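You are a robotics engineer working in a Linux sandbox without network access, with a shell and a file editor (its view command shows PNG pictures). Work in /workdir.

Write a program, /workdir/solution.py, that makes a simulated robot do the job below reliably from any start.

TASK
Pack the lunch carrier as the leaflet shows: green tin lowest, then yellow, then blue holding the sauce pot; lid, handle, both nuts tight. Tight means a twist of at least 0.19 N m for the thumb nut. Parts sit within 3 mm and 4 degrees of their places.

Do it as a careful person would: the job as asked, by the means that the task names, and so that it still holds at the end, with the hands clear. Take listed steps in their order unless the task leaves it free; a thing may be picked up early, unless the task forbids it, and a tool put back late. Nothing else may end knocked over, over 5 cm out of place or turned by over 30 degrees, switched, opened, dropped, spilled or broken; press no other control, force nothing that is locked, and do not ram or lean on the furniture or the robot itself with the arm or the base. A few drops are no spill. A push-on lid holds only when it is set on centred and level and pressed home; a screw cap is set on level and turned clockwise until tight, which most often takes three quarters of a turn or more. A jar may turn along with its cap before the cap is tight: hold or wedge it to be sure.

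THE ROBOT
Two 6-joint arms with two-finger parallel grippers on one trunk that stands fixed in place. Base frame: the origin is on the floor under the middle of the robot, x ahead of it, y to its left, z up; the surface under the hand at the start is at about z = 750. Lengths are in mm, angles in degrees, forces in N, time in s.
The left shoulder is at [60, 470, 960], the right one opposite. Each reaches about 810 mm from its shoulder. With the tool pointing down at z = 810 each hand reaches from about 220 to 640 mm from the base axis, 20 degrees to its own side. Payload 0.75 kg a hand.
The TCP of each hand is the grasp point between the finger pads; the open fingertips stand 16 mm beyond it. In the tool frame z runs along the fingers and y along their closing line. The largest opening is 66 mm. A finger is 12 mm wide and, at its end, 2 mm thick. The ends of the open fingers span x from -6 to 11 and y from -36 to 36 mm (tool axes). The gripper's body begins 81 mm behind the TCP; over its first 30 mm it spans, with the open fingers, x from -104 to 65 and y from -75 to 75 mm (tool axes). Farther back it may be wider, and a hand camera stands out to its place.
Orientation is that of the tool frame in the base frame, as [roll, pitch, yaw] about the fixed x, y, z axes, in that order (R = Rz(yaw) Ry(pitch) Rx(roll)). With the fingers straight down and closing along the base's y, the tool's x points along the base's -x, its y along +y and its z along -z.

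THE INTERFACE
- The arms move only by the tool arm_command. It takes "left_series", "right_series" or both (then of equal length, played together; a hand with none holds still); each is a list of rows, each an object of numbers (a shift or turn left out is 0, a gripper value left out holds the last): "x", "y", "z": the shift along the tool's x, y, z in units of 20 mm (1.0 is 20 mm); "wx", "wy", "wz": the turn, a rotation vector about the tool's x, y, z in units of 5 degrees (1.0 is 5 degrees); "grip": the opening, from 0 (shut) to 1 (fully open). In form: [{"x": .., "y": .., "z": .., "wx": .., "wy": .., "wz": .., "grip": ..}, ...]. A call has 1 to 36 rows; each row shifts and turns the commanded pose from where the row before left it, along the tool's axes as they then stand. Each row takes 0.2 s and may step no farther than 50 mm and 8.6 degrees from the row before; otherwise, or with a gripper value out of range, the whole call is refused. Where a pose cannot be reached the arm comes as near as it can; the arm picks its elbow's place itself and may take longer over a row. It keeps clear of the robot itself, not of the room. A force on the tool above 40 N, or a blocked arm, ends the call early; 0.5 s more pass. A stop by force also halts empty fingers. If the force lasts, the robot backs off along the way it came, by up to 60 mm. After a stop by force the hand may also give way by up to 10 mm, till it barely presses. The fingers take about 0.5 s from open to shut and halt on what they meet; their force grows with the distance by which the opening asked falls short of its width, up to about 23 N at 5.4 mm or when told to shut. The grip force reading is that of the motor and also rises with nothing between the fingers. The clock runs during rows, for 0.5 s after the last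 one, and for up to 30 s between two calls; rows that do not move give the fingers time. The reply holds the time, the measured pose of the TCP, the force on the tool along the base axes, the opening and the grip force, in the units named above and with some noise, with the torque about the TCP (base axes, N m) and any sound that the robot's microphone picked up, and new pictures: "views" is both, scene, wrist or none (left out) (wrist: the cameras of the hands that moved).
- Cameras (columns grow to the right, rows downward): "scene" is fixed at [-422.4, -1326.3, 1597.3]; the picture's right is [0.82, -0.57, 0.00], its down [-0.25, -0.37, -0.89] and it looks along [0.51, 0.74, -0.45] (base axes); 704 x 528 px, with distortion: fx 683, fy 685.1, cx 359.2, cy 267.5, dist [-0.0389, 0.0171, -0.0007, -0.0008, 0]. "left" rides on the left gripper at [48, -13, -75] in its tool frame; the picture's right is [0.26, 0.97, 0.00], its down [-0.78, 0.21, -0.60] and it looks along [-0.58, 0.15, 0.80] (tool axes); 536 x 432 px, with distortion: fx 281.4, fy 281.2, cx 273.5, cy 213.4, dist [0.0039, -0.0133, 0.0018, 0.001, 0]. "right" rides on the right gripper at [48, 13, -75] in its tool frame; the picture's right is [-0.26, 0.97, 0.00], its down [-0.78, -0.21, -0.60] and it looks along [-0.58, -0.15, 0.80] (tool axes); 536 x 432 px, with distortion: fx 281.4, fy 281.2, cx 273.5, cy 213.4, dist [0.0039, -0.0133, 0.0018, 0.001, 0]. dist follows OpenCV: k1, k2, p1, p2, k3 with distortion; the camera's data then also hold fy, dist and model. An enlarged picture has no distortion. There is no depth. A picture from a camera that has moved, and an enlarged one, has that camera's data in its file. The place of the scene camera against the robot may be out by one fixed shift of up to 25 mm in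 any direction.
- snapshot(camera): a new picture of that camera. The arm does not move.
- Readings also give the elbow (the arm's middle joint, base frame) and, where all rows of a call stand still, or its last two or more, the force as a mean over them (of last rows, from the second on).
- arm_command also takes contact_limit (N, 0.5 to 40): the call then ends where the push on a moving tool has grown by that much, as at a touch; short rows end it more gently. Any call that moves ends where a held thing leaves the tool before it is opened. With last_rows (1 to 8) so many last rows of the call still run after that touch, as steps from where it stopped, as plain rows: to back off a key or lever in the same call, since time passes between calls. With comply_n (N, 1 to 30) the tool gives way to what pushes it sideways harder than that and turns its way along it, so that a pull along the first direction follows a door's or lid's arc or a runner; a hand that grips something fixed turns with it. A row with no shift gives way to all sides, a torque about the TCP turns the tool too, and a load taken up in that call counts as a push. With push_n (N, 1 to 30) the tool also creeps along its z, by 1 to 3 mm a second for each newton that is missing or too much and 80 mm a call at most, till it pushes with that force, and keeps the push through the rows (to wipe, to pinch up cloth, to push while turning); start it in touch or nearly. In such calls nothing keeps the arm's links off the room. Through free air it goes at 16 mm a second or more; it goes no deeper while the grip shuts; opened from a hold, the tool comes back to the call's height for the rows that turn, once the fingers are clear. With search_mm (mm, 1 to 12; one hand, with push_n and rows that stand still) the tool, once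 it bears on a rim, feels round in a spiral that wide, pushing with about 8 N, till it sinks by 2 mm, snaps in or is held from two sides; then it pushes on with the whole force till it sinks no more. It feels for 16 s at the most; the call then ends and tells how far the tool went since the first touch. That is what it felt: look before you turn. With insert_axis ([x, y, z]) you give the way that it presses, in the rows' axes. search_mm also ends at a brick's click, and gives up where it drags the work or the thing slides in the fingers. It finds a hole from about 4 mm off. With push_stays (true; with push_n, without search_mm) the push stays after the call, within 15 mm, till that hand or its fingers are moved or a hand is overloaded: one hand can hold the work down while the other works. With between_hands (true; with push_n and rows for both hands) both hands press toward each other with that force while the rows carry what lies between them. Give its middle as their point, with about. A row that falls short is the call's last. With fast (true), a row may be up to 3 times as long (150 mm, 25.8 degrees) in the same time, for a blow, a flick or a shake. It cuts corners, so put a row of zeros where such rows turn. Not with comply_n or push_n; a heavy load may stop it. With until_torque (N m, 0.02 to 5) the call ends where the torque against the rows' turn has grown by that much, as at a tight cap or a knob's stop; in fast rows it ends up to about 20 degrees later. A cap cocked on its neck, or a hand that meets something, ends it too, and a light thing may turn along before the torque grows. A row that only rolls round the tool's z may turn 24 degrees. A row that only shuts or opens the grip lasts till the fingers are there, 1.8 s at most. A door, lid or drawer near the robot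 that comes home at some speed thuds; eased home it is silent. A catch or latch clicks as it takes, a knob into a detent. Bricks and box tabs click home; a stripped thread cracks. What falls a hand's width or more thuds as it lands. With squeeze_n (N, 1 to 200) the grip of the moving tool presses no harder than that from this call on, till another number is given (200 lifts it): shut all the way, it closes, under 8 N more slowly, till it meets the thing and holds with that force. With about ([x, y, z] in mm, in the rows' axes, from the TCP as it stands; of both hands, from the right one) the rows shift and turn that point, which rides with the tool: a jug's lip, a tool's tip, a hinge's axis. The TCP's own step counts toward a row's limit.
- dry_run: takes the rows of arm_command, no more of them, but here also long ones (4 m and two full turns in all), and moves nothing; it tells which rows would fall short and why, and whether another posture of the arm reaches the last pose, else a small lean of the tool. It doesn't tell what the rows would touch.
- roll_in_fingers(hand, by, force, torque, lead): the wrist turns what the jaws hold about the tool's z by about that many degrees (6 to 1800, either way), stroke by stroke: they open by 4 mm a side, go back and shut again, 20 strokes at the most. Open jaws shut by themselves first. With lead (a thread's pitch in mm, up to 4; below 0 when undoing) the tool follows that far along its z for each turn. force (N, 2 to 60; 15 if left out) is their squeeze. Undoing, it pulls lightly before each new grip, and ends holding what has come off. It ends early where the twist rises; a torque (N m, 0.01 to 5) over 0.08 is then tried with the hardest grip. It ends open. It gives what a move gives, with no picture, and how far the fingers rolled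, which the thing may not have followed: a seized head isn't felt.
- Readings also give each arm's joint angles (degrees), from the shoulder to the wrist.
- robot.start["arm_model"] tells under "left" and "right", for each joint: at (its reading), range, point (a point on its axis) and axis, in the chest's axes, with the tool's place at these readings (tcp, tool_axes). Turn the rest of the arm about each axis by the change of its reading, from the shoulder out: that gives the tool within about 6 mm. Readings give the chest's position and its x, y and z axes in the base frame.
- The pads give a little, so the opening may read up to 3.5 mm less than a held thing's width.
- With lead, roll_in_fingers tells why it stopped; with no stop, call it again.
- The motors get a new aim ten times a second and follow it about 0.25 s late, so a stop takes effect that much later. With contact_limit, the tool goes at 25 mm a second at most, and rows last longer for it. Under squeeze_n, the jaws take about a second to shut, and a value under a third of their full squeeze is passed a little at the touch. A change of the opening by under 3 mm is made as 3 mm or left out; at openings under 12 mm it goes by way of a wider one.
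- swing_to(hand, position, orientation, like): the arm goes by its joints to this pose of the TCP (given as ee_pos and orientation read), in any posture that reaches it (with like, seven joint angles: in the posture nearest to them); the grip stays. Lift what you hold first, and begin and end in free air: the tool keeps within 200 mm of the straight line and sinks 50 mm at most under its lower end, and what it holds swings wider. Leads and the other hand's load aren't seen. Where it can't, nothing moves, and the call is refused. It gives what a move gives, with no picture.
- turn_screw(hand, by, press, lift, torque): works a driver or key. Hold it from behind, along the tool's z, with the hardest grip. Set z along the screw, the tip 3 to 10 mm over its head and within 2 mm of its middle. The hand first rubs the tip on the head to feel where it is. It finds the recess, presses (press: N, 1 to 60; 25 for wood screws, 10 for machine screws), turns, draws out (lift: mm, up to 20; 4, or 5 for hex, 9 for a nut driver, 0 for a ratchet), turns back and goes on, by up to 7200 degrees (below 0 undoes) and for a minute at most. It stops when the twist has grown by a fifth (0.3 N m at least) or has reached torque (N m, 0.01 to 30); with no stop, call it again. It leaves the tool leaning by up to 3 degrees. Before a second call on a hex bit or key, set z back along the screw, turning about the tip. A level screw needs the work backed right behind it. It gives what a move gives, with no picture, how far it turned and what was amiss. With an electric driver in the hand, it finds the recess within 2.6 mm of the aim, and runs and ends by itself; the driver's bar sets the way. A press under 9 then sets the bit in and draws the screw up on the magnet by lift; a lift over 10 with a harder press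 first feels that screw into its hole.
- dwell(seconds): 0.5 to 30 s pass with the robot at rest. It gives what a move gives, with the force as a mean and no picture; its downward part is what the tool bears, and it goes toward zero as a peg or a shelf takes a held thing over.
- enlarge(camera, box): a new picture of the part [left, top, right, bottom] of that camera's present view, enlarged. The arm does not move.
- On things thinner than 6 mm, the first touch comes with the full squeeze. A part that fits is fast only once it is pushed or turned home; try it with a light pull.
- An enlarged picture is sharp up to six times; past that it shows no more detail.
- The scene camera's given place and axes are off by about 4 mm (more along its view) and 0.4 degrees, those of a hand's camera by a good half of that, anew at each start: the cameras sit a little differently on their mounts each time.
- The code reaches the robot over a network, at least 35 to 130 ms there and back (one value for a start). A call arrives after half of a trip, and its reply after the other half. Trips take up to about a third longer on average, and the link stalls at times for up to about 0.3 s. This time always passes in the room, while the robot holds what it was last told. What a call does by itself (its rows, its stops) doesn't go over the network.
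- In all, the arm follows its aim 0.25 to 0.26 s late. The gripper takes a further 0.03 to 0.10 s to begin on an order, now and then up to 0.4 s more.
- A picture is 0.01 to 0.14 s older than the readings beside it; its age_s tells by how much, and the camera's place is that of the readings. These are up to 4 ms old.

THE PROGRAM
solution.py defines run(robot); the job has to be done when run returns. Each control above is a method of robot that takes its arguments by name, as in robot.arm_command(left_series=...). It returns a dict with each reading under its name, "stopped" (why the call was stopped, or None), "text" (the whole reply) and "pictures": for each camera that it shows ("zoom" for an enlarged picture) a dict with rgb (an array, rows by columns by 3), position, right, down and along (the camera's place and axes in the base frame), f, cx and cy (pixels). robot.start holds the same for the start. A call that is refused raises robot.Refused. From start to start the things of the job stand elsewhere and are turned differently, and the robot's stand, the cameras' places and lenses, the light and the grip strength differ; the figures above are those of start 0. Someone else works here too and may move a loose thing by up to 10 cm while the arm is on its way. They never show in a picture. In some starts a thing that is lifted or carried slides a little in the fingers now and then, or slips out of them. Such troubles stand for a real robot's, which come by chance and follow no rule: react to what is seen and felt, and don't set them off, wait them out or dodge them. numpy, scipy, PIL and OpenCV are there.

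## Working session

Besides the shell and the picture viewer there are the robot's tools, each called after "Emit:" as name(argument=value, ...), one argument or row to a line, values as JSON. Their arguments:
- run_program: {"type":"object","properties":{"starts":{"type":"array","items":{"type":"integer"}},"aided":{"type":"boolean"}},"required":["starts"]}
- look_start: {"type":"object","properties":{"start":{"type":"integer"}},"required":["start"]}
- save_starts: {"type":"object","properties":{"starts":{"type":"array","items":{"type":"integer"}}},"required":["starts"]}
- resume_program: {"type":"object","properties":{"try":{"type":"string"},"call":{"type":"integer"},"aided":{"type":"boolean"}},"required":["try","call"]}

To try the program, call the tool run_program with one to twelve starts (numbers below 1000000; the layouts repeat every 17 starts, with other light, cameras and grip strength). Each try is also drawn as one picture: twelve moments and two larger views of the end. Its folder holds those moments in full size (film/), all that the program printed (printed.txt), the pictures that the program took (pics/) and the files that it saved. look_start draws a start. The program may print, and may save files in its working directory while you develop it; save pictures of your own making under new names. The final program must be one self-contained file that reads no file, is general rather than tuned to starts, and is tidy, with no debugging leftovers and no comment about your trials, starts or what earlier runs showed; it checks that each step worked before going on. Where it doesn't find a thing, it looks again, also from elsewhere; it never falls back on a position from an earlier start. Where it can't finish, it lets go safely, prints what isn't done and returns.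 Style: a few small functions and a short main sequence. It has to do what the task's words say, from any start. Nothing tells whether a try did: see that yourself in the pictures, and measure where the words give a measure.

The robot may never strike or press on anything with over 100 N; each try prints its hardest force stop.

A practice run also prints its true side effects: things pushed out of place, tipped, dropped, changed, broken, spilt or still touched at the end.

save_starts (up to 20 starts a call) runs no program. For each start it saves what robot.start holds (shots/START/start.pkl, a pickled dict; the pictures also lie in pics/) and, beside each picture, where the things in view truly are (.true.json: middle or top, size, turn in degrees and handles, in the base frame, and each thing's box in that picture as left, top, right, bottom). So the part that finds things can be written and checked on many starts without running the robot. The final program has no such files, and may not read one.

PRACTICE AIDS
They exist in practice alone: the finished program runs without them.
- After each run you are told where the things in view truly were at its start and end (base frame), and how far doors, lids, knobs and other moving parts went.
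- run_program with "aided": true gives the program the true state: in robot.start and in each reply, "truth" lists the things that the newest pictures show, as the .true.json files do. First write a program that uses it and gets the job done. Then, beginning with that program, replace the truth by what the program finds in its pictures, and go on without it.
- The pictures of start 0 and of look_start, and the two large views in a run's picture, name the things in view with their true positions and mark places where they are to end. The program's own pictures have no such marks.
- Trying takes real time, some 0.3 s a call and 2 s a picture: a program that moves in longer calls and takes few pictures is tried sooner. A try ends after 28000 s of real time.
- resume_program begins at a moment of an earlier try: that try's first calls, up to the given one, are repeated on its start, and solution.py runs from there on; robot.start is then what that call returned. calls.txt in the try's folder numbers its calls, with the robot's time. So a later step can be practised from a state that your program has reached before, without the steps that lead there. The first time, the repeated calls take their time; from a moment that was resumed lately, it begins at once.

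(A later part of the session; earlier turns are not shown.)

```bash
cd /workdir && ls src dev && wc -l src/* && cat src/a_*.py src/b_*.py src/c_*.py src/d_*.py
```

```text
dev:
all0.py
base0.py
call.py
dbg.py
dims.py
ed.py
fitdims.py
fits.py
kin.py
log.py
mk.py
mock.py
mockall.sh
mocklib.py
moved.py
nutx.py
off.py
qs.py
quick.py
resume.py
show.sh
sol.py
t_survey.py
util.py
vis0.py
x.py

src:
a_geometry.py
b_parts.py
c_belief.py
d_arm.py
e_vision.py
f_world.py
g_looking.py
h_finding.py
i_planning.py
j_handling.py
k_job.py
l_main.py
  163 src/a_geometry.py
   90 src/b_parts.py
   65 src/c_belief.py
  198 src/d_arm.py
  162 src/e_vision.py
  170 src/f_world.py
  112 src/g_looking.py
  190 src/h_finding.py
  165 src/i_planning.py
  107 src/j_handling.py
  313 src/k_job.py
  110 src/l_main.py
 1845 total
"""Pack the lunch carrier: three tins, the sauce pot, the lid, the handle and two nuts.

The hand cameras find each part by fitting its edges.  The same sightings tell how far the
arms truly are from their readings.  One hand sets a part on while the other one watches.
Lengths are in mm, angles in degrees, and poses are 4 x 4 matrices.
"""
from collections import namedtuple
from contextlib import contextmanager, suppress
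from functools import cached_property, lru_cache
from itertools import accumulate, combinations, islice, product, takewhile

import cv2
import numpy as np
from numpy.linalg import inv, norm
from scipy.linalg import cho_factor, cho_solve
from scipy.spatial import ConvexHull


class Trouble(Exception):
    """A step did not work."""


# ------------------------------------------------------------------------------ geometry

X, Y, Z = np.eye(3)


def pose(shift=(0, 0, 0), turn=(0, 0, 0)):
    T = np.eye(4)
    T[:3, :3] = cv2.Rodrigues(np.radians(turn, dtype=float))[0]
    T[:3, 3] = shift
    return T


def six(T):
    """The shift and the rotation vector of a pose."""
    return np.concatenate([T[:3, 3], np.degrees(cv2.Rodrigues(T[:3, :3])[0][:, 0])])


def nudged(T, step):
    return T @ pose(step[:3], step[3:])


def raised(T, height):
    return pose(height * Z) @ T


def apply(T, points):
    return np.asarray(points) @ T[:3, :3].T + T[:3, 3]


def unit(v):
    return v / (norm(v, axis=-1, keepdims=True) + 1e-12)


def angle(a, b):
    return np.degrees(np.arccos(np.clip(unit(a) @ unit(b), -1, 1)))


def swung(T, a, b, pivot):
    """The pose turned about a pivot by the shortest turn that takes direction a to b."""
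    return pose(pivot, unit(np.cross(a, b)) * angle(a, b)) @ pose(-pivot) @ T


def ring(radius, z, x=0, count=24):
    a = np.arange(count) * 2 * np.pi / count
    return np.c_[x + radius * np.cos(a), radius * np.sin(a), np.full(count, float(z))]


class Shape:
    """Convex solids, which hide and block, and the edges and round wires seen in a picture."""

    def __init__(self):
        self.solids = []
        self.skin = np.zeros((0, 3))
        self.wires = np.zeros((0, 7))  # point, direction, radius signed by the side it shows

    def solid(self, corners):
        self.solids.append(np.unique(ConvexHull(corners).equations.round(4), axis=0))

    def lump(self, corners):
        """A solid that is only to be avoided, not looked for."""
        corners = np.array(list(corners), float)
        self.solid(corners)
        far = [(a + b) / 2 for a, b in combinations(corners, 2) if norm(a - b) > 60]
        self.skin = np.unique([*self.skin, *corners, *far], axis=0)
        return self

    def wire(self, points, directions, radius):
        """A round wire, or an edge if it has no radius.  Below zero, only one side of it shows."""
        for side in {abs(radius), -radius}:
            self.wires = np.r_[self.wires, np.c_[points, directions, [side] * len(points)]]
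        if radius < 7:
            around = np.resize([X, Y, -X, -Y, Z], points.shape)
            self.skin = np.r_[self.skin, points + radius * around]
        return self

    def circle(self, radius, z, x=0, thick=0):
        points = ring(radius, z, x, 72 if radius > 10 else 36 if radius > 6 else 12)
        return self.wire(points, np.cross(Z, points - x * X) / radius, thick)

    def line(self, a, b, thick=0):
        a, b = np.array([a, b], float)
        count = int(norm(b - a) / 4 + 1)
        points = a + np.outer((np.arange(count) + 0.5) / count, b - a)
        return self.wire(points, [unit(b - a)] * count, thick)

    def drum(self, radius, z0, z1, x=0):
        self.solid(np.r_[ring(radius, z0, x), ring(radius, z1, x)])
        return self.line((x, 0, z0), (x, 0, z1), radius)

    def slab(self, outline, z0, z1, closed=True):
        low, high = (np.c_[outline, [z] * len(outline)] for z in (z0, z1))
        self.solid(np.r_[low, high])
        for i in range(len(outline)):
            self.line(low[i], high[i])
            if closed or i:
                self.line(low[i - 1], low[i]).line(high[i - 1], high[i])
        return self

    def edges(self, eye):
        """Points on the edges and on the outlines of the wires, and their directions."""
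        point, direction, radius = self.wires[:, :3], self.wires[:, 3:6], self.wires[:, 6:]
        across = np.cross(direction, eye - point)
        near = np.minimum(abs(radius) / (norm(across, axis=1, keepdims=True) + 1e-9), 1)
        across = unit(across)
        out = near * abs(radius) * np.cross(across, direction)
        out += np.sqrt(1 - near ** 2) * radius * across
        return point + out * (near < 0.85), direction

    def hides(self, points, eye, grow):
        """Which points lie behind the solids, these being grown by a margin."""
        hidden = np.zeros(len(points), bool)
        for planes in self.solids:
            b = planes[:, :3] @ eye[:, None] + planes[:, 3:] - grow
            a = planes[:, :3] @ points.T + planes[:, 3:] - grow
            maybe = ~((a > 0) & (b > 0)).any(0)
            if b.max() > 0 and maybe.any():
                a = a[:, maybe]
                cut = a / (a - b + 1e-12)
                hidden[maybe] |= np.where(a > 0, cut, 0).max(0) < np.where(b > 0, cut, 1).min(0)
        return hidden

    @cached_property
    def middle(self):
        return (self.skin.min(0) + self.skin.max(0)) / 2

    @cached_property
    def size(self):
        return norm(self.skin - self.middle, axis=1).max()

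    @property
    def small(self):
        """The small parts are round, and the large ones have a lug at each end."""
        return self.size < 50

    def gap(self, T, cloud, limit=40):
        """About how far the solids, at pose T, are from a cloud of points; at most the limit."""
        near = cloud[norm(cloud - apply(T, self.middle), axis=1) < self.size + limit]
        near = apply(inv(T), near).T
        return min((p[:, :3] @ near + p[:, 3:]).max(0).min(initial=limit) for p in self.solids)


# ----------------------------------------------------------------------------- the parts

BOARD_TOP = 758
BOARD_HALF = np.array([107.5, 430])
ROD_X, ROD_TOP = 68, 162


def oblong(x0, x1, half, corner=0):
    end = [(x1 - corner, -half), (x1, corner - half), (x1, half - corner), (x1 - corner, half)]
    return np.array([(x0, -half), *(end if corner else end[1:3]), (x0, half)])


def tin_shape():
    shape = Shape().drum(51.8, 4.5, 40).circle(51.8, 4.5).circle(52.1, 40.1).circle(49.8, 42.7)
    shape.circle(52, 42.63, thick=-0.1).solid(np.r_[ring(52.9, 42.2), ring(52.9, 42.85)])
    for end in (1, -1):
        shape.slab(end * oblong(50, 78.9, 11, 4.45), 25.5, 35.2, closed=False)
        shape.circle(4.05, 35.2, end * ROD_X)
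    return shape


def lid_shape():
    shape = Shape().drum(51.9, 5.2, 8.7).circle(51.9, 5.2).circle(51.9, 8.7)
    shape.skin = np.vstack([shape.skin, *(ring(radius, 8.7) for radius in (10, 25, 40))])
    for end in (1, -1):
        shape.slab(end * oblong(51, 78.9, 11, 4.45), 6, 20).circle(4.05, 20, end * ROD_X)
    return shape


def handle_shape():
    shape = Shape().slab(oblong(-78.9, 78.9, 9.8), 0.5, 8).line((-18, 0, 39.5), (18, 0, 39.5), 5.9)
    shape.solid([(x, y, z + 39.5) for x in (-32, 32) for y, z, _ in ring(5.9, 0)])
    for end in (1, -1):
        shape.circle(3.8, 8, end * ROD_X).drum(5.9, 8, 30, end * 29)
    return shape


def frame_shape():
    shape = Shape().drum(55.8, 0.5, 5.6).circle(55.8, 0.5).circle(55.8, 5.6)
    for end in (1, -1):
        shape.slab(end * oblong(54, 77.4, 10.9), 0.5, 5.5, closed=False)
        shape.drum(3, 6, ROD_TOP - 1, end * ROD_X).circle(2, ROD_TOP, end * ROD_X)
    return shape


def nut_shape():
    shape = Shape().drum(13, 3.7, 13.5).circle(12.3, 14).circle(12.3, 3.7).circle(3.4, 14)
    return shape.drum(7, 0, 3.7).circle(7, 0).circle(3.4, 0)


def pot_shape():
    shape = Shape().drum(18, 16, 22.5).circle(17.9, 23).circle(18, 16)
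    return shape.drum(16.7, 1, 16).circle(16.4, 0.5)


def board_shape():
    shape = Shape()
    corners = np.c_[oblong(-BOARD_HALF[0], *BOARD_HALF), np.zeros(4)]
    for i in range(4):
        shape.line(corners[i - 1], corners[i])
    return shape


@lru_cache(None)
def hand_shape(opening):
    """Fingers, their rail, the wrist, the camera and the bracket opposite it."""
    shape = Shape()
    for side in (1, -1):
        tip, root = side * (opening / 2 + np.array([[0, 2], [0, 23]]))
        shape.lump([*product((-3.5, 8.5), tip, [16]), *product((-23, 29), root, [-52])])
        shape.lump(product((-23, 31), root, (-55, -81)))
    shape.lump(product((-22, 30), (-75, 75), (-81, -112)))
    shape.lump(product((-36, 36), (-32, 32), (-112, -235)))
    shape.lump(product((38, 62), (-26, 26), (-68, -96)))
    return shape.lump(product((-108, -36), (-24, 24), (-96, -148)))


def forearm_shape():
    shape = Shape()
    for z in (-40, 70, 180):
        shape.lump(product((-40, 40), (-40, 40), (z, z + 110)))
    return shape


TIN, LID, HANDLE, FRAME = tin_shape(), lid_shape(), handle_shape(), frame_shape()
NUT, POT, BOARD, FOREARM = nut_shape(), pot_shape(), board_shape(), forearm_shape()
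GRIP_WIDTH = {TIN: 2.8, LID: 21.5, HANDLE: 11.5, FRAME: 5.5, NUT: 26, POT: 36}
HOLE_FOOT = {TIN: 25.5, LID: 6, HANDLE: 0.5, NUT: 0, POT: 0}  # where a part meets its base


# ------------------------------------------------------------------------ what is known


class Guess:
    """A pose that depends on some of the unknowns; calling it gives its best value now."""

    def __init__(self, value, index=()):
        self.value, self.index = value, np.array(index, int)

    def __call__(self):
        return self.value()

    def __matmul__(self, other):
        return Guess(lambda: self() @ other(), np.union1d(self.index, other.index))


class Belief:
    """Robust least squares over the errors of the arms and the poses of the things."""

    def __init__(self):
        self.x, self.sigma, self.facts = np.zeros(0), np.zeros(0), []

    def unknowns(self, sigma):
        self.x, self.sigma = np.r_[self.x, np.zeros(len(sigma))], np.r_[self.sigma, sigma]
        return np.arange(len(self.x) - len(sigma), len(self.x))

    def near(self, T, doubt):
        """A new unknown pose, about that far from the given one in shift and turn."""
        index = self.unknowns(doubt)
        return Guess(lambda: nudged(T, self.x[index]), index)

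    def slopes(self, misfit, index):
        base, columns = misfit(), []
        for i in index:
            self.x[i] += 0.01
            columns.append((misfit() - base) / 0.01)
            self.x[i] -= 0.01
        return np.array(columns).T

    def equations(self):
        matrix, pull = np.diag(self.sigma ** -2), self.x / self.sigma ** 2
        for misfit, index, slopes in self.facts:
            error = misfit()
            weight = 1 / (1 + error @ error / 30)
            matrix[np.ix_(index, index)] += weight * slopes.T @ slopes
            pull[index] += weight * slopes.T @ error
        return cho_factor(matrix), pull

    def accept(self, misfit, index, surprise=40):
        """Take in a fact, given by its misfit in standard errors, unless it is too surprising."""
        slopes = np.zeros((len(misfit()), len(self.x)))
        slopes[:, index] = self.slopes(misfit, index)
        spread = slopes @ cho_solve(self.equations()[0], slopes.T) + np.eye(len(slopes))
        if misfit() @ inv(spread) @ misfit() > surprise:
            return False
        self.facts.append([misfit, index, slopes[:, index]])
        for _ in range(12):
            step = cho_solve(*self.equations())
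            self.x -= step
            if abs(step).max() < 0.05:
                break
            self.facts[-1][2] = self.slopes(misfit, index)
        return True


# ------------------------------------------------------------------------------ the arms

UPPER, BEND, FORE, HAND = 305.85, 11.23, 300, 199.7
LOWEST = np.array([-100, -70, 20, -165, 15, -172])
HIGHEST = np.array([100, 66, 150, 165, 122, 172])
LAG = np.array([0.1, 0.9, 0.3, 0.15, 0.22, 0.2])  # by which friction holds each joint back
OPEN = 66
PAD = np.array([3, 0, 8])  # middle of the fingertips
DIP = np.eye(6)[1]  # a degree at the shoulder, downward
ARM_DOUBT = [2, 2, 2, 3, 3, 3,  # joint zeros
             0.01, 1, 1, 1, 1, 1,  # sag of the joints under weight
             8, 8, 8, 1, 1, 1,  # seat of the arm on the trunk
             2, 2, 2, 0.3, 0.3, 0.3]  # seat of the camera on the hand


class Arm:
    def __init__(self, robot, side, belief):
        self.robot, self.side, self.belief = robot, side, belief
        self.sign = 1 if side == "right" else -1
        self.shoulder = np.array([60, -470 * self.sign, 960])
        self.errors = belief.unknowns(ARM_DOUBT)
        self.other, self.load, self.opening, self.sights = None, None, OPEN, 0
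        self.read(robot.start)
        self.restart()
        self.mount = inv(self.reading) @ camera_pose(robot.start["pictures"][side])
        self.gaze = swung(self.mount, self.mount[:3, 2], -self.mount[:3, 3], self.mount[:3, 3])

    def read(self, reply):
        roll, pitch, yaw = reply[self.side + "_orientation"]
        self.reading = pose(reply[self.side + "_ee_pos"], yaw * Z)
        self.reading = self.reading @ pose(turn=pitch * Y) @ pose(turn=roll * X)
        coarse, fine = np.delete(reply[self.side + "_joint angles"], 2), self.solve(self.reading)
        self.q = fine if abs(fine - coarse).max() < 2 else coarse
        self.width = reply[self.side + "_grip_width"]

    def restart(self):
        """Take it that the robot now aims at the pose that it reads."""
        self.aim, self.goal = self.reading, self.q
        self.way, self.bias, self.wobble = np.zeros(6), np.zeros(6), None

    def links(self, q):
        """The frames at the six joints; the last one is the tool."""
        s = self.sign
        steps = [pose(self.shoulder, s * q[0] * Z), pose(turn=(q[1] + BEND) * Y),
                 pose(UPPER * Z, (q[2] - BEND) * Y), pose(FORE * Z, s * q[3] * Z),
                 pose(turn=q[4] * Y), pose(HAND * Z, s * q[5] * Z)]
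        return list(accumulate(steps, np.matmul))

    def solve(self, T):
        """Joint angles for a tool pose; out of reach the arm comes out straight."""
        x, y, z = wrist = T[:3, 3] - HAND * T[:3, 2] - self.shoulder
        elbow = np.arccos(min(1, (wrist @ wrist - UPPER ** 2 - FORE ** 2) / (2 * UPPER * FORE)))
        lean = np.arctan2(np.hypot(x, y), z)
        lean -= np.arctan2(FORE * np.sin(elbow), UPPER + FORE * np.cos(elbow))
        yaw, lean, elbow = np.degrees([np.arctan2(y, x), lean, elbow])
        R = (pose(turn=yaw * Z) @ pose(turn=(lean + elbow) * Y)).T @ T
        a, b, c = np.degrees(np.arctan2([R[1, 2], np.hypot(*R[:2, 2]), R[2, 1]],
                                        [R[0, 2], R[2, 2], -R[2, 0]]))
        s = self.sign
        return np.array([s * yaw, lean - BEND, elbow + BEND, s * a, b, s * c])

    def slack(self, q):
        """By how much the joints truly stand beyond their readings."""
        x, links = self.belief.x[self.errors], np.array(self.links(q))
        axes = links[range(6), :3, [2, 1, 1, 2, 1, 2]]
        weight = apply(links[5], (-15, 0, -110)) - links[:, :3, 3]
        lever = axes[:, 1] * weight[:, 0] - axes[:, 0] * weight[:, 1]
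        return x[:6] + x[6:12] * lever / [500, 500, 300, 90, 90, 15]

    def seat(self):
        return nudged(pose(self.shoulder), self.belief.x[self.errors[12:18]]) @ pose(-self.shoulder)

    def tool(self, q):
        """Where the tool truly is at these joint readings."""
        return self.seat() @ self.links(q + self.slack(q))[5]

    def joints(self, T):
        """The joint readings at which the tool is truly at T, or None out of reach."""
        q = self.solve(inv(self.seat()) @ T)
        if q[2] < LOWEST[2] - 2:
            return None
        q = q - self.slack(q - self.slack(q))
        return q if (q > LOWEST).all() and (q < HIGHEST).all() else None

    def place(self, reading):
        """Where something that rides on the hand truly is now, given where it is read."""
        q, offset = self.q, inv(self.links(self.q)[5]) @ reading
        return Guess(lambda: self.tool(q) @ offset, self.errors[:18])

    @property
    def where(self):
        return self.place(self.reading)

    def camera(self, picture):
        """Where a picture was taken.  All from one halt share the same small extra error."""
        self.wobble = self.wobble or self.belief.near(pose(), np.repeat([0.3, 0.05], 3))
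        seat = Guess(lambda: nudged(pose(), self.belief.x[self.errors[18:]]), self.errors[18:])
        return self.place(camera_pose(picture)) @ seat @ self.wobble

    def bodies(self, q, opening):
        tool = self.tool(q)
        load = [(self.load.shape, tool @ self.load.local())] if self.load else []
        return [(hand_shape(round(opening)), tool), (FOREARM, self.links(q)[2]), *load]

    def call(self, name, **arguments):
        reply = getattr(self.robot, name)(**arguments)
        self.read(reply)
        self.other.read(reply)
        return reply

    def send(self, rows, **options):
        for first in range(0, len(rows), 36):
            series = {self.side + "_series": rows[first:first + 36]}
            reply = self.call("arm_command", **series, **options)
            if "torque grew" in str(reply["stopped"]):
                self.aim, self.goal = self.reading, self.q
                return
            if reply["stopped"] or "out of reach" in reply["text"]:
                self.restart()
                raise Trouble(f"the {self.side} arm stopped: {reply['stopped'] or 'out of reach'}")

    def follow(self, path, learn=1, **options):
        """Go through joint angles, a row each, aiming ahead by what friction takes.

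        A share (learn) of what is still missing at the end is made up for from then on.
        """
        rows = []
        for q in path:
            self.way = np.where(abs(q - self.goal) > 0.02, np.sign(q - self.goal), self.way)
            start, self.goal = self.aim, q
            step = six(inv(start) @ self.links(q + LAG * self.way + self.bias)[5])
            count = int(max(norm(step[:3]) / 48, norm(step[3:]) / 8.4)) + 1
            for i in range(count):
                aim = nudged(start, step * (i + 1) / count)
                row = six(inv(self.aim) @ aim) / [20, 20, 20, 5, 5, 5]
                rows.append(dict(zip(("x", "y", "z", "wx", "wy", "wz"), row.tolist())))
                self.aim = aim
        self.wobble = None
        self.send(rows + [{}], **options)
        if norm(self.reading[:3, 3] - self.links(self.goal)[5][:3, 3]) > 30:
            self.realign()
            raise Trouble(f"the {self.side} hand is held up")
        self.bias = np.clip(self.bias + learn * (self.goal - self.q), -3, 3)

    def ease(self, step):
        """Turn some joints on a little, while friction holds the others where they are."""
        self.goal, self.bias = self.q, self.bias + self.goal - self.q
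        self.follow(np.linspace(self.q, self.q + step, int(abs(step).max() / 0.3) + 2)[1:], 0)

    def sway(self, shifts):
        """The steps of the wrist's joints that move the tool sideways by these shifts."""
        J = [(self.links(self.goal + step)[5] - self.links(self.goal)[5])[:2, 3]
             for step in np.diag([0, 0, 0, 1, 1, 0])]
        return shifts @ np.linalg.pinv(J)

    def roll(self, to, step=0, learn=0, **options):
        """Turn about the pads to a wrist angle, counted clockwise, with a step of other joints.

        The rolling shakes those free of friction, so they aim ahead only if they are to move.
        """
        end = np.r_[self.goal[:5], self.sign * to] + step
        path = np.linspace(self.goal, end, int(abs(end - self.goal).max() / 8) + 2)
        pads = np.array([self.links(q)[5][:2, 0] * PAD[0] for q in path])
        self.way = np.sign(end - self.goal)
        self.follow((path + self.sway(pads[0] - pads))[1:], learn, **options)

    def realign(self):
        """In free air: have the robot aim at a pose given outright, not summed up from rows."""
        self.restart()
        (a, _, _), (b, _, _), (c, d, e) = self.aim[:3, :3]
        angles = np.degrees(np.arctan2([d, -c, b], [e, np.hypot(a, b), a])).tolist()
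        self.call("swing_to", hand=self.side, position=self.aim[:3, 3].tolist(), orientation=angles)

    def line(self, start, end, stride):
        """Joint angles along a straight line of the tool."""
        step = six(inv(start) @ end)
        count = int(max(norm(step[:3]), 3 * norm(step[3:])) / stride) + 1
        path = [self.joints(nudged(start, step * (i + 1) / count)) for i in range(count)]
        if any(q is None for q in path):
            raise Trouble(f"out of the {self.side} arm's reach")
        return path

    def glide(self, T, stride=6, **options):
        self.follow(self.line(self.tool(self.goal), T, stride), **options)

    def grip(self, opening, **options):
        if opening != self.opening:
            self.opening = opening
            self.send([{"grip": opening / OPEN}], **options)

    def holds_load(self):
        return 0.5 < self.width / GRIP_WIDTH[self.load.shape] < 3

    def check_load(self):
        if self.load and not self.holds_load():
            raise Lost(self.load)
```

```bash
cd /workdir && cat src/e_*.py src/f_*.py
```

```text
# ------------------------------------------------------------------------------ pictures

GOOD_FIT = 0.52  # share of a shape's edges that must be found in a picture
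Fit = namedtuple("Fit", "T spread share count")


def camera_pose(picture):
    T = pose(picture["position"])
    u, _, v = np.linalg.svd(np.c_[picture["right"], picture["down"], picture["along"]])
    T[:3, :3] = u @ v
    return T


def sample(image, pixels):
    return cv2.remap(image, pixels.astype(np.float32), None, cv2.INTER_LINEAR)


def slopes_of(rgb, blur):
    image = cv2.GaussianBlur(16 * np.sqrt(rgb.astype(np.float32) + 8), (0, 0), blur)
    return [cv2.Sobel(image, -1, dx, 1 - dx, scale=blur / 3.2) for dx in (1, 0)]


def grain_of(rgb, blur):
    """The direction of edges as a doubled angle, of a length up to 1 for clear edges."""
    gx, gy = slopes_of(rgb, blur)
    grain = np.dstack([(gx * gx - gy * gy).sum(2), (2 * gx * gy).sum(2)])
    return grain / (norm(grain, axis=2, keepdims=True) + 15 ** 2)


def doubled(directions):
    x, y = directions.T
    return np.c_[x * x - y * y, 2 * x * y]


def stencil(pixels, values):
    """A template to slide over an image of two channels, and where its corner lies."""
    pixels = np.round(pixels).astype(int)
    x, y = (pixels - pixels.min(0)).T
    template = np.zeros((y.max() + 1, x.max() + 1, 2), np.float32)
    np.add.at(template, (y, x), values / len(x))
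    return template, pixels.min(0)


class View:
    """An undistorted picture, where it was taken, and the bodies that may be in the way."""

    def __init__(self, picture, where, bodies):
        self.rgb, self.where, self.bodies = picture["rgb"], where, bodies
        self.f, self.centre = picture["f"], np.array([picture["cx"], picture["cy"]])
        self.size, self.T = np.array(self.rgb.shape[1::-1]), where()
        self.slopes = {blur: slopes_of(self.rgb, blur) for blur in (1, 1.6)}

    def project(self, points):
        local = apply(inv(self.T), points)
        return self.centre + self.f * local[..., :2] / np.maximum(local[..., 2:], 1)

    def ray(self, pixel):
        return self.T[:3, :3] @ np.r_[pixel - self.centre, self.f]

    def shows(self, points, own=()):
        pixels = self.project(points)
        inside = ((pixels > 3) & (pixels < self.size - 4)).all(1)
        return inside & in_sight(points, self.T[:3, 3], self.bodies, own)

    def outline(self, shape, T, seen=None):
        """The edge points of a shape that show, their pixels and their normals there."""
        points, directions = shape.edges(apply(inv(T), self.T[:3, 3]))
        seen = self.shows(apply(T, points), [(shape, T)]) if seen is None else seen
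        if seen.sum() < 30:
            raise Trouble("out of sight")
        pixels = self.project(apply(T, points[seen]))
        along = unit(self.project(apply(T, (points + directions / 10)[seen])) - pixels)
        return seen, points[seen], pixels, along[:, ::-1] * (-1, 1)

    def match(self, pixels, normals, reach):
        """How far along each normal the nearest clear edge lies, and how sure that is."""
        steps = np.arange(-reach - 1, reach + 1.1, 0.5)
        across = pixels[:, None] + steps[:, None] * normals[:, None]
        gx, gy = (sample(g, across) for g in self.slopes[1 if reach < 5 else 1.6])
        nx, ny = normals[:, None, :1], normals[:, None, 1:]
        slope, askew = norm(gx * nx + gy * ny, axis=2), norm(gy * nx - gx * ny, axis=2)
        before, here, after = slope[:, :-2], slope[:, 1:-1], slope[:, 2:]
        sure = (here >= before) & (here > after) & (here > 7) & (here > 1.8 * askew[:, 1:-1])
        sure = sure * here / (here + 25)
        best = range(len(pixels)), (sure * np.exp(-(1.5 * steps[1:-1] / reach) ** 2)).argmax(1)
        bend = np.minimum((before - 2 * here + after)[best], -1e-6)
        fine = np.clip((before - after)[best] / bend, -1, 1) / 4
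        return steps[best[1] + 1] + fine, sure[best]

    def search(self, shape, poses, reach):
        """Slide each pose over the picture by up to reach (mm); the best fitting come first."""
        eye, found = self.T[:3, 3], []
        reach = int(reach * self.f / norm(poses[0][:3, 3] - eye) / 2) + 1
        grain = np.pad(grain_of(cv2.pyrDown(self.rgb), 1.2), [(reach,) * 2] * 2 + [(0, 0)])
        for T in poses:
            _, _, pixels, normals = self.outline(shape, T)
            template, (x, y) = stencil(pixels / 2, doubled(normals))
            rows, columns = np.add(template.shape[:2], 2 * reach)
            scores = cv2.matchTemplate(grain[y:y + rows, x:x + columns], template, cv2.TM_CCORR)
            _, score, _, best = cv2.minMaxLoc(scores)
            old, new = pixels.mean(0), pixels.mean(0) + 2 * np.subtract(best, reach)
            found.append((score, swung(T, self.ray(old), self.ray(new), eye)))
        return [T for _, T in sorted(found, key=lambda item: -item[0])]

    def fit(self, shape, start):
        """Draw a pose onto the edges in the picture."""
        T, seen, prior = start, None, np.diag(np.repeat([30.0, 8.0], 3) ** -2)
        for turn, reach in enumerate((10, 8, 6, 4, 3, 3, 2, 2)):
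            seen, points, pixels, normals = self.outline(shape, T, seen if turn % 3 else None)
            miss, sure = self.match(pixels, normals, reach)
            local = inv(self.T) @ T
            pull = np.c_[self.f * normals, ((self.centre - pixels) * normals).sum(1)]
            pull = pull / apply(local, points)[:, 2:] @ local[:3, :3]
            J, step = np.c_[pull, np.radians(np.cross(points, pull))], np.zeros(6)
            for width in (0.6, 0.6, 0.3, 0.3, 0.3):
                weight = sure * (2 / reach / (1 + ((miss - J @ step) / reach / width) ** 2)) ** 2
                spread = inv(J.T * weight @ J + prior)
                step = spread @ (J.T * weight @ miss + prior @ six(inv(T) @ start))
            T = nudged(T, step)
        return Fit(T, spread, np.mean((sure > 0) & (abs(miss - J @ step) < 1)), len(miss))

    def find(self, shape, poses, reach, tries):
        """The best fit near any of the poses, if it is a good one."""
        def merit(fit):
            return (fit.share - 0.4) * fit.count

        try:
            fits = [self.fit(shape, T) for T in self.search(shape, poses, reach)[:tries] + poses[:1]]
            best = max(*fits, self.fit(shape, max(fits, key=merit).T), key=merit)
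        except Trouble:
            return None
        return best if best.share > GOOD_FIT else None

    def misfit(self, thing, fit):
        """How far the guess of a thing's pose is from a fit in this picture, in standard errors."""
        depth = np.r_[0.18 / thing.shape.size * apply(inv(fit.T), self.T[:3, 3]), 0, 0, 0]
        spread = 2 * fit.spread + np.outer(depth, depth) + np.diag(np.repeat([0.1, 0.15], 3) ** 2)
        scale, seen = inv(np.linalg.cholesky(spread)), inv(fit.T) @ self.T
        camera, where = self.where, thing.where
        return (lambda: scale @ six(seen @ inv(camera()) @ where())), (camera @ where).index


def in_sight(points, eye, bodies, own=()):
    """Which points no body hides from the eye; own bodies are those they lie on."""
    clear, middle = np.ones(len(points), bool), points.mean(0)
    size, ray = norm(points - middle, axis=1).max(), middle - eye
    for grow, group in ((-0.25, own), (1.5, bodies)):
        for shape, T in group:
            off = apply(T, shape.middle) - eye
            if norm(off - ray * np.clip(off @ ray / (ray @ ray), 0, 1)) < size + shape.size:
                clear &= ~shape.hides(apply(inv(T), points), apply(inv(T), eye), grow)
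    return clear


def share_in_view(camera, subject, bodies, own=()):
    """How much of the edges of a subject (shape and pose) a hand's camera would see."""
    (shape, T), eye = subject, camera[:3, 3]
    points = apply(T, shape.edges(apply(inv(T), eye))[0][::5])
    x, y, z = apply(inv(camera), points).T
    return np.mean((abs(x) < 0.85 * z) & (abs(y) < 0.7 * z) & in_sight(points, eye, bodies, own))


# ---------------------------------------------------------------- the workplace as a whole

CLEAR = 18  # kept from everything on the way
SPARE = 4  # kept from other things by the fingers at work
LIFT = 50  # from where the hand takes a last look and comes straight down
REST = np.array([5, -12, 100, 0, 75, 0])


class Lost(Trouble):
    """A thing is not where it should be."""

    def __init__(self, thing):
        super().__init__(f"lost the {thing.name}")
        self.thing = thing


class Thing:
    def __init__(self, name, shape, hue=None):
        self.name, self.shape, self.hue = name, shape, hue
        self.local, self.holder, self.flat, self.sights = None, None, False, 0
        self.turned = 0  # of a nut, down its thread

    @property
    def where(self):
        return self.holder.where @ self.local if self.holder else self.local


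class World:
    def __init__(self, robot):
        self.robot, self.belief, self.dice = robot, Belief(), np.random.default_rng(0)
        self.arms = left, right = [Arm(robot, side, self.belief) for side in ("left", "right")]
        left.other, right.other = right, left
        self.board, self.frame = Thing("board", BOARD), Thing("frame", FRAME)
        self.parts = [Thing("green tin", TIN, 135), Thing("yellow tin", TIN, 45),
                      Thing("blue tin", TIN, 215), Thing("sauce pot", POT, 0), Thing("lid", LID),
                      Thing("handle", HANDLE), Thing("nut", NUT, 42), Thing("nut", NUT, 42)]
        self.things, self.site = [self.frame, *self.parts], None

    def put(self, thing, T, holder=None, doubt=(15,) * 6):
        """From now on the thing is about at T, and rides with its holder."""
        thing.local = self.belief.near(inv(holder.where()) @ T if holder else T, doubt)
        thing.holder, thing.flat, thing.sights = holder, False, 0

    def missing(self, shape=None):
        return [t for t in self.things if not t.local and shape in (None, t.shape)]

    def loose(self):
        return [thing for thing in self.things if thing.local and not thing.holder]

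    def stacked(self):
        return [thing for thing in self.parts if isinstance(thing.holder, Thing)]

    def base(self, part):
        """What a part is fitted to."""
        return self.parts[2] if part.shape is POT else self.frame

    def hollow(self, thing):
        """What does not hide a thing, though it may be all round it."""
        return [self.base(thing)] if thing and thing.shape is POT else []

    @contextmanager
    def imagining(self, gone):
        """Plan for a while as if some things were not there."""
        things, self.things = self.things, [t for t in self.things if t not in gone]
        yield
        self.things = things

    def nearer_arm(self, point):
        return min(self.arms, key=lambda arm: norm(apply(arm.seat(), arm.shoulder) - point))

    def board_pose(self):
        return self.board.where() if self.board.local else pose((440, 0, BOARD_TOP))

    def bodies(self, *without):
        """The shapes and poses of all things and arms but the given ones."""
        known = [t for t in self.things if t.local and t not in without]
        arms = [arm.bodies(arm.q, arm.width)[:2] for arm in self.arms if arm not in without]
        return sum(arms, [(thing.shape, thing.where()) for thing in known])

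    def cloud(self, *without):
        skins = [apply(T, shape.skin) for shape, T in self.bodies(*without)]
        return np.vstack([np.zeros((0, 3)), *skins])

    def clearance(self, bodies, cloud, fingertips=True):
        """How far bodies are from a cloud, the table, the trunk and what is behind the board."""
        points = np.vstack([apply(T, shape.skin) for shape, T in bodies])
        points = points[fingertips | (norm(points - bodies[0][1][:3, 3], axis=1) > 45)]
        x, y, z = apply(inv(self.board_pose()), points).T
        behind = x - BOARD_HALF[0] - 0.4 * z
        leaflet = np.max([abs(y) - 200, 20 - behind, z - 250], axis=0)
        trunk = np.maximum(points[:, 0] - 205, points[:, 2] - 835)
        room = np.min([z, leaflet, 100 - behind, trunk])
        return min(room, *(shape.gap(T, cloud) for shape, T in bodies))


def sweep(arm, start, end):
    """Joint angles from one posture to another that keep what the hand holds upright."""
    count = int(abs((end - start) / [3, 3, 4, 6, 6, 6]).max()) + 1
    path = list(np.linspace(start, end, count + 1)[1:])
    if arm.load:
        ups = np.linspace(arm.links(start)[5][2, :3], arm.links(end)[5][2, :3], count + 1)[1:]
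        for i, up in enumerate(ups):
            *_, wrist, tool = arm.links(path[i])
            path[i] = arm.solve(swung(tool, tool[:3, :3] @ up, Z, wrist[:3, 3]))
    return path


def lifted(arm, q, height):
    """The posture with the hand higher, and drawn in where the arm is too short for that."""
    T = raised(arm.links(q)[5], height)
    wrist = T[:3, 3] - HAND * T[:3, 2] - arm.shoulder
    T = pose(-unit(wrist) * max(0, norm(wrist) - 602)) @ T
    return np.clip(arm.solve(T), LOWEST, HIGHEST) if height else q


def ways(world, arm, goal):
    """Ever longer lists of postures to go by: rising, crossing over and coming down."""
    for middle in ([], [REST]):
        for height in (0, 90, 130, 170, 220, 280, 340, 400)[4 if world.missing() else 0:]:
            up, down = (lifted(arm, q, max(0, BOARD_TOP + height - arm.links(q)[5][2, 3]))
                        for q in (arm.goal, goal))
            if not (middle and arm.load):
                yield [arm.goal, up, *middle, down, goal]


def route(world, arm, goal):
    """The first clear way to a posture, or else the clearest that will do, or None.

    Right above its two ends, a way may be as narrow as it is at those ends.
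    """
    cloud = world.cloud(arm, arm.load)

    def gap(q):
        bodies = arm.bodies(q, arm.width)
        return world.clearance(bodies, cloud), apply(bodies[0][1], [60 * X, -60 * X])[:, :2]

    def margin(q):
        room, place = gap(q)
        return room - min(CLEAR, *(max(r, 2) - 2 + abs(place - p).max() / 6 for r, p in ends))

    ends, best, least = [gap(arm.goal), gap(goal)], None, -6
    for stops in ways(world, arm, goal):
        path = [q for a, b in zip(stops, stops[1:]) for q in [*sweep(arm, a, b), b] if a is not b]
        smooth = abs(np.diff([arm.goal, *path], axis=0)).max() < 25
        if smooth and abs(np.clip(path, LOWEST, HIGHEST) - path).max() < 2:
            margins = list(takewhile(lambda m: m > least, map(margin, path)))
            if len(margins) == len(path):
                best, least = path, min(margins)
        if least > 0:
            break
    return best


def travel(world, arm, goal):
    path = route(world, arm, goal)
    if path is None:
        raise Trouble(f"no clear way for the {arm.side} arm")
    arm.follow(path)


def park(world, arm):
    """Take an arm out of the way, after the other one if that bars its own way."""
    if abs(arm.goal - REST).max() > 3:
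        path = route(world, arm, REST)
        if path:
            return arm.follow(path)
        travel(world, arm.other, REST)
        travel(world, arm, REST)
```

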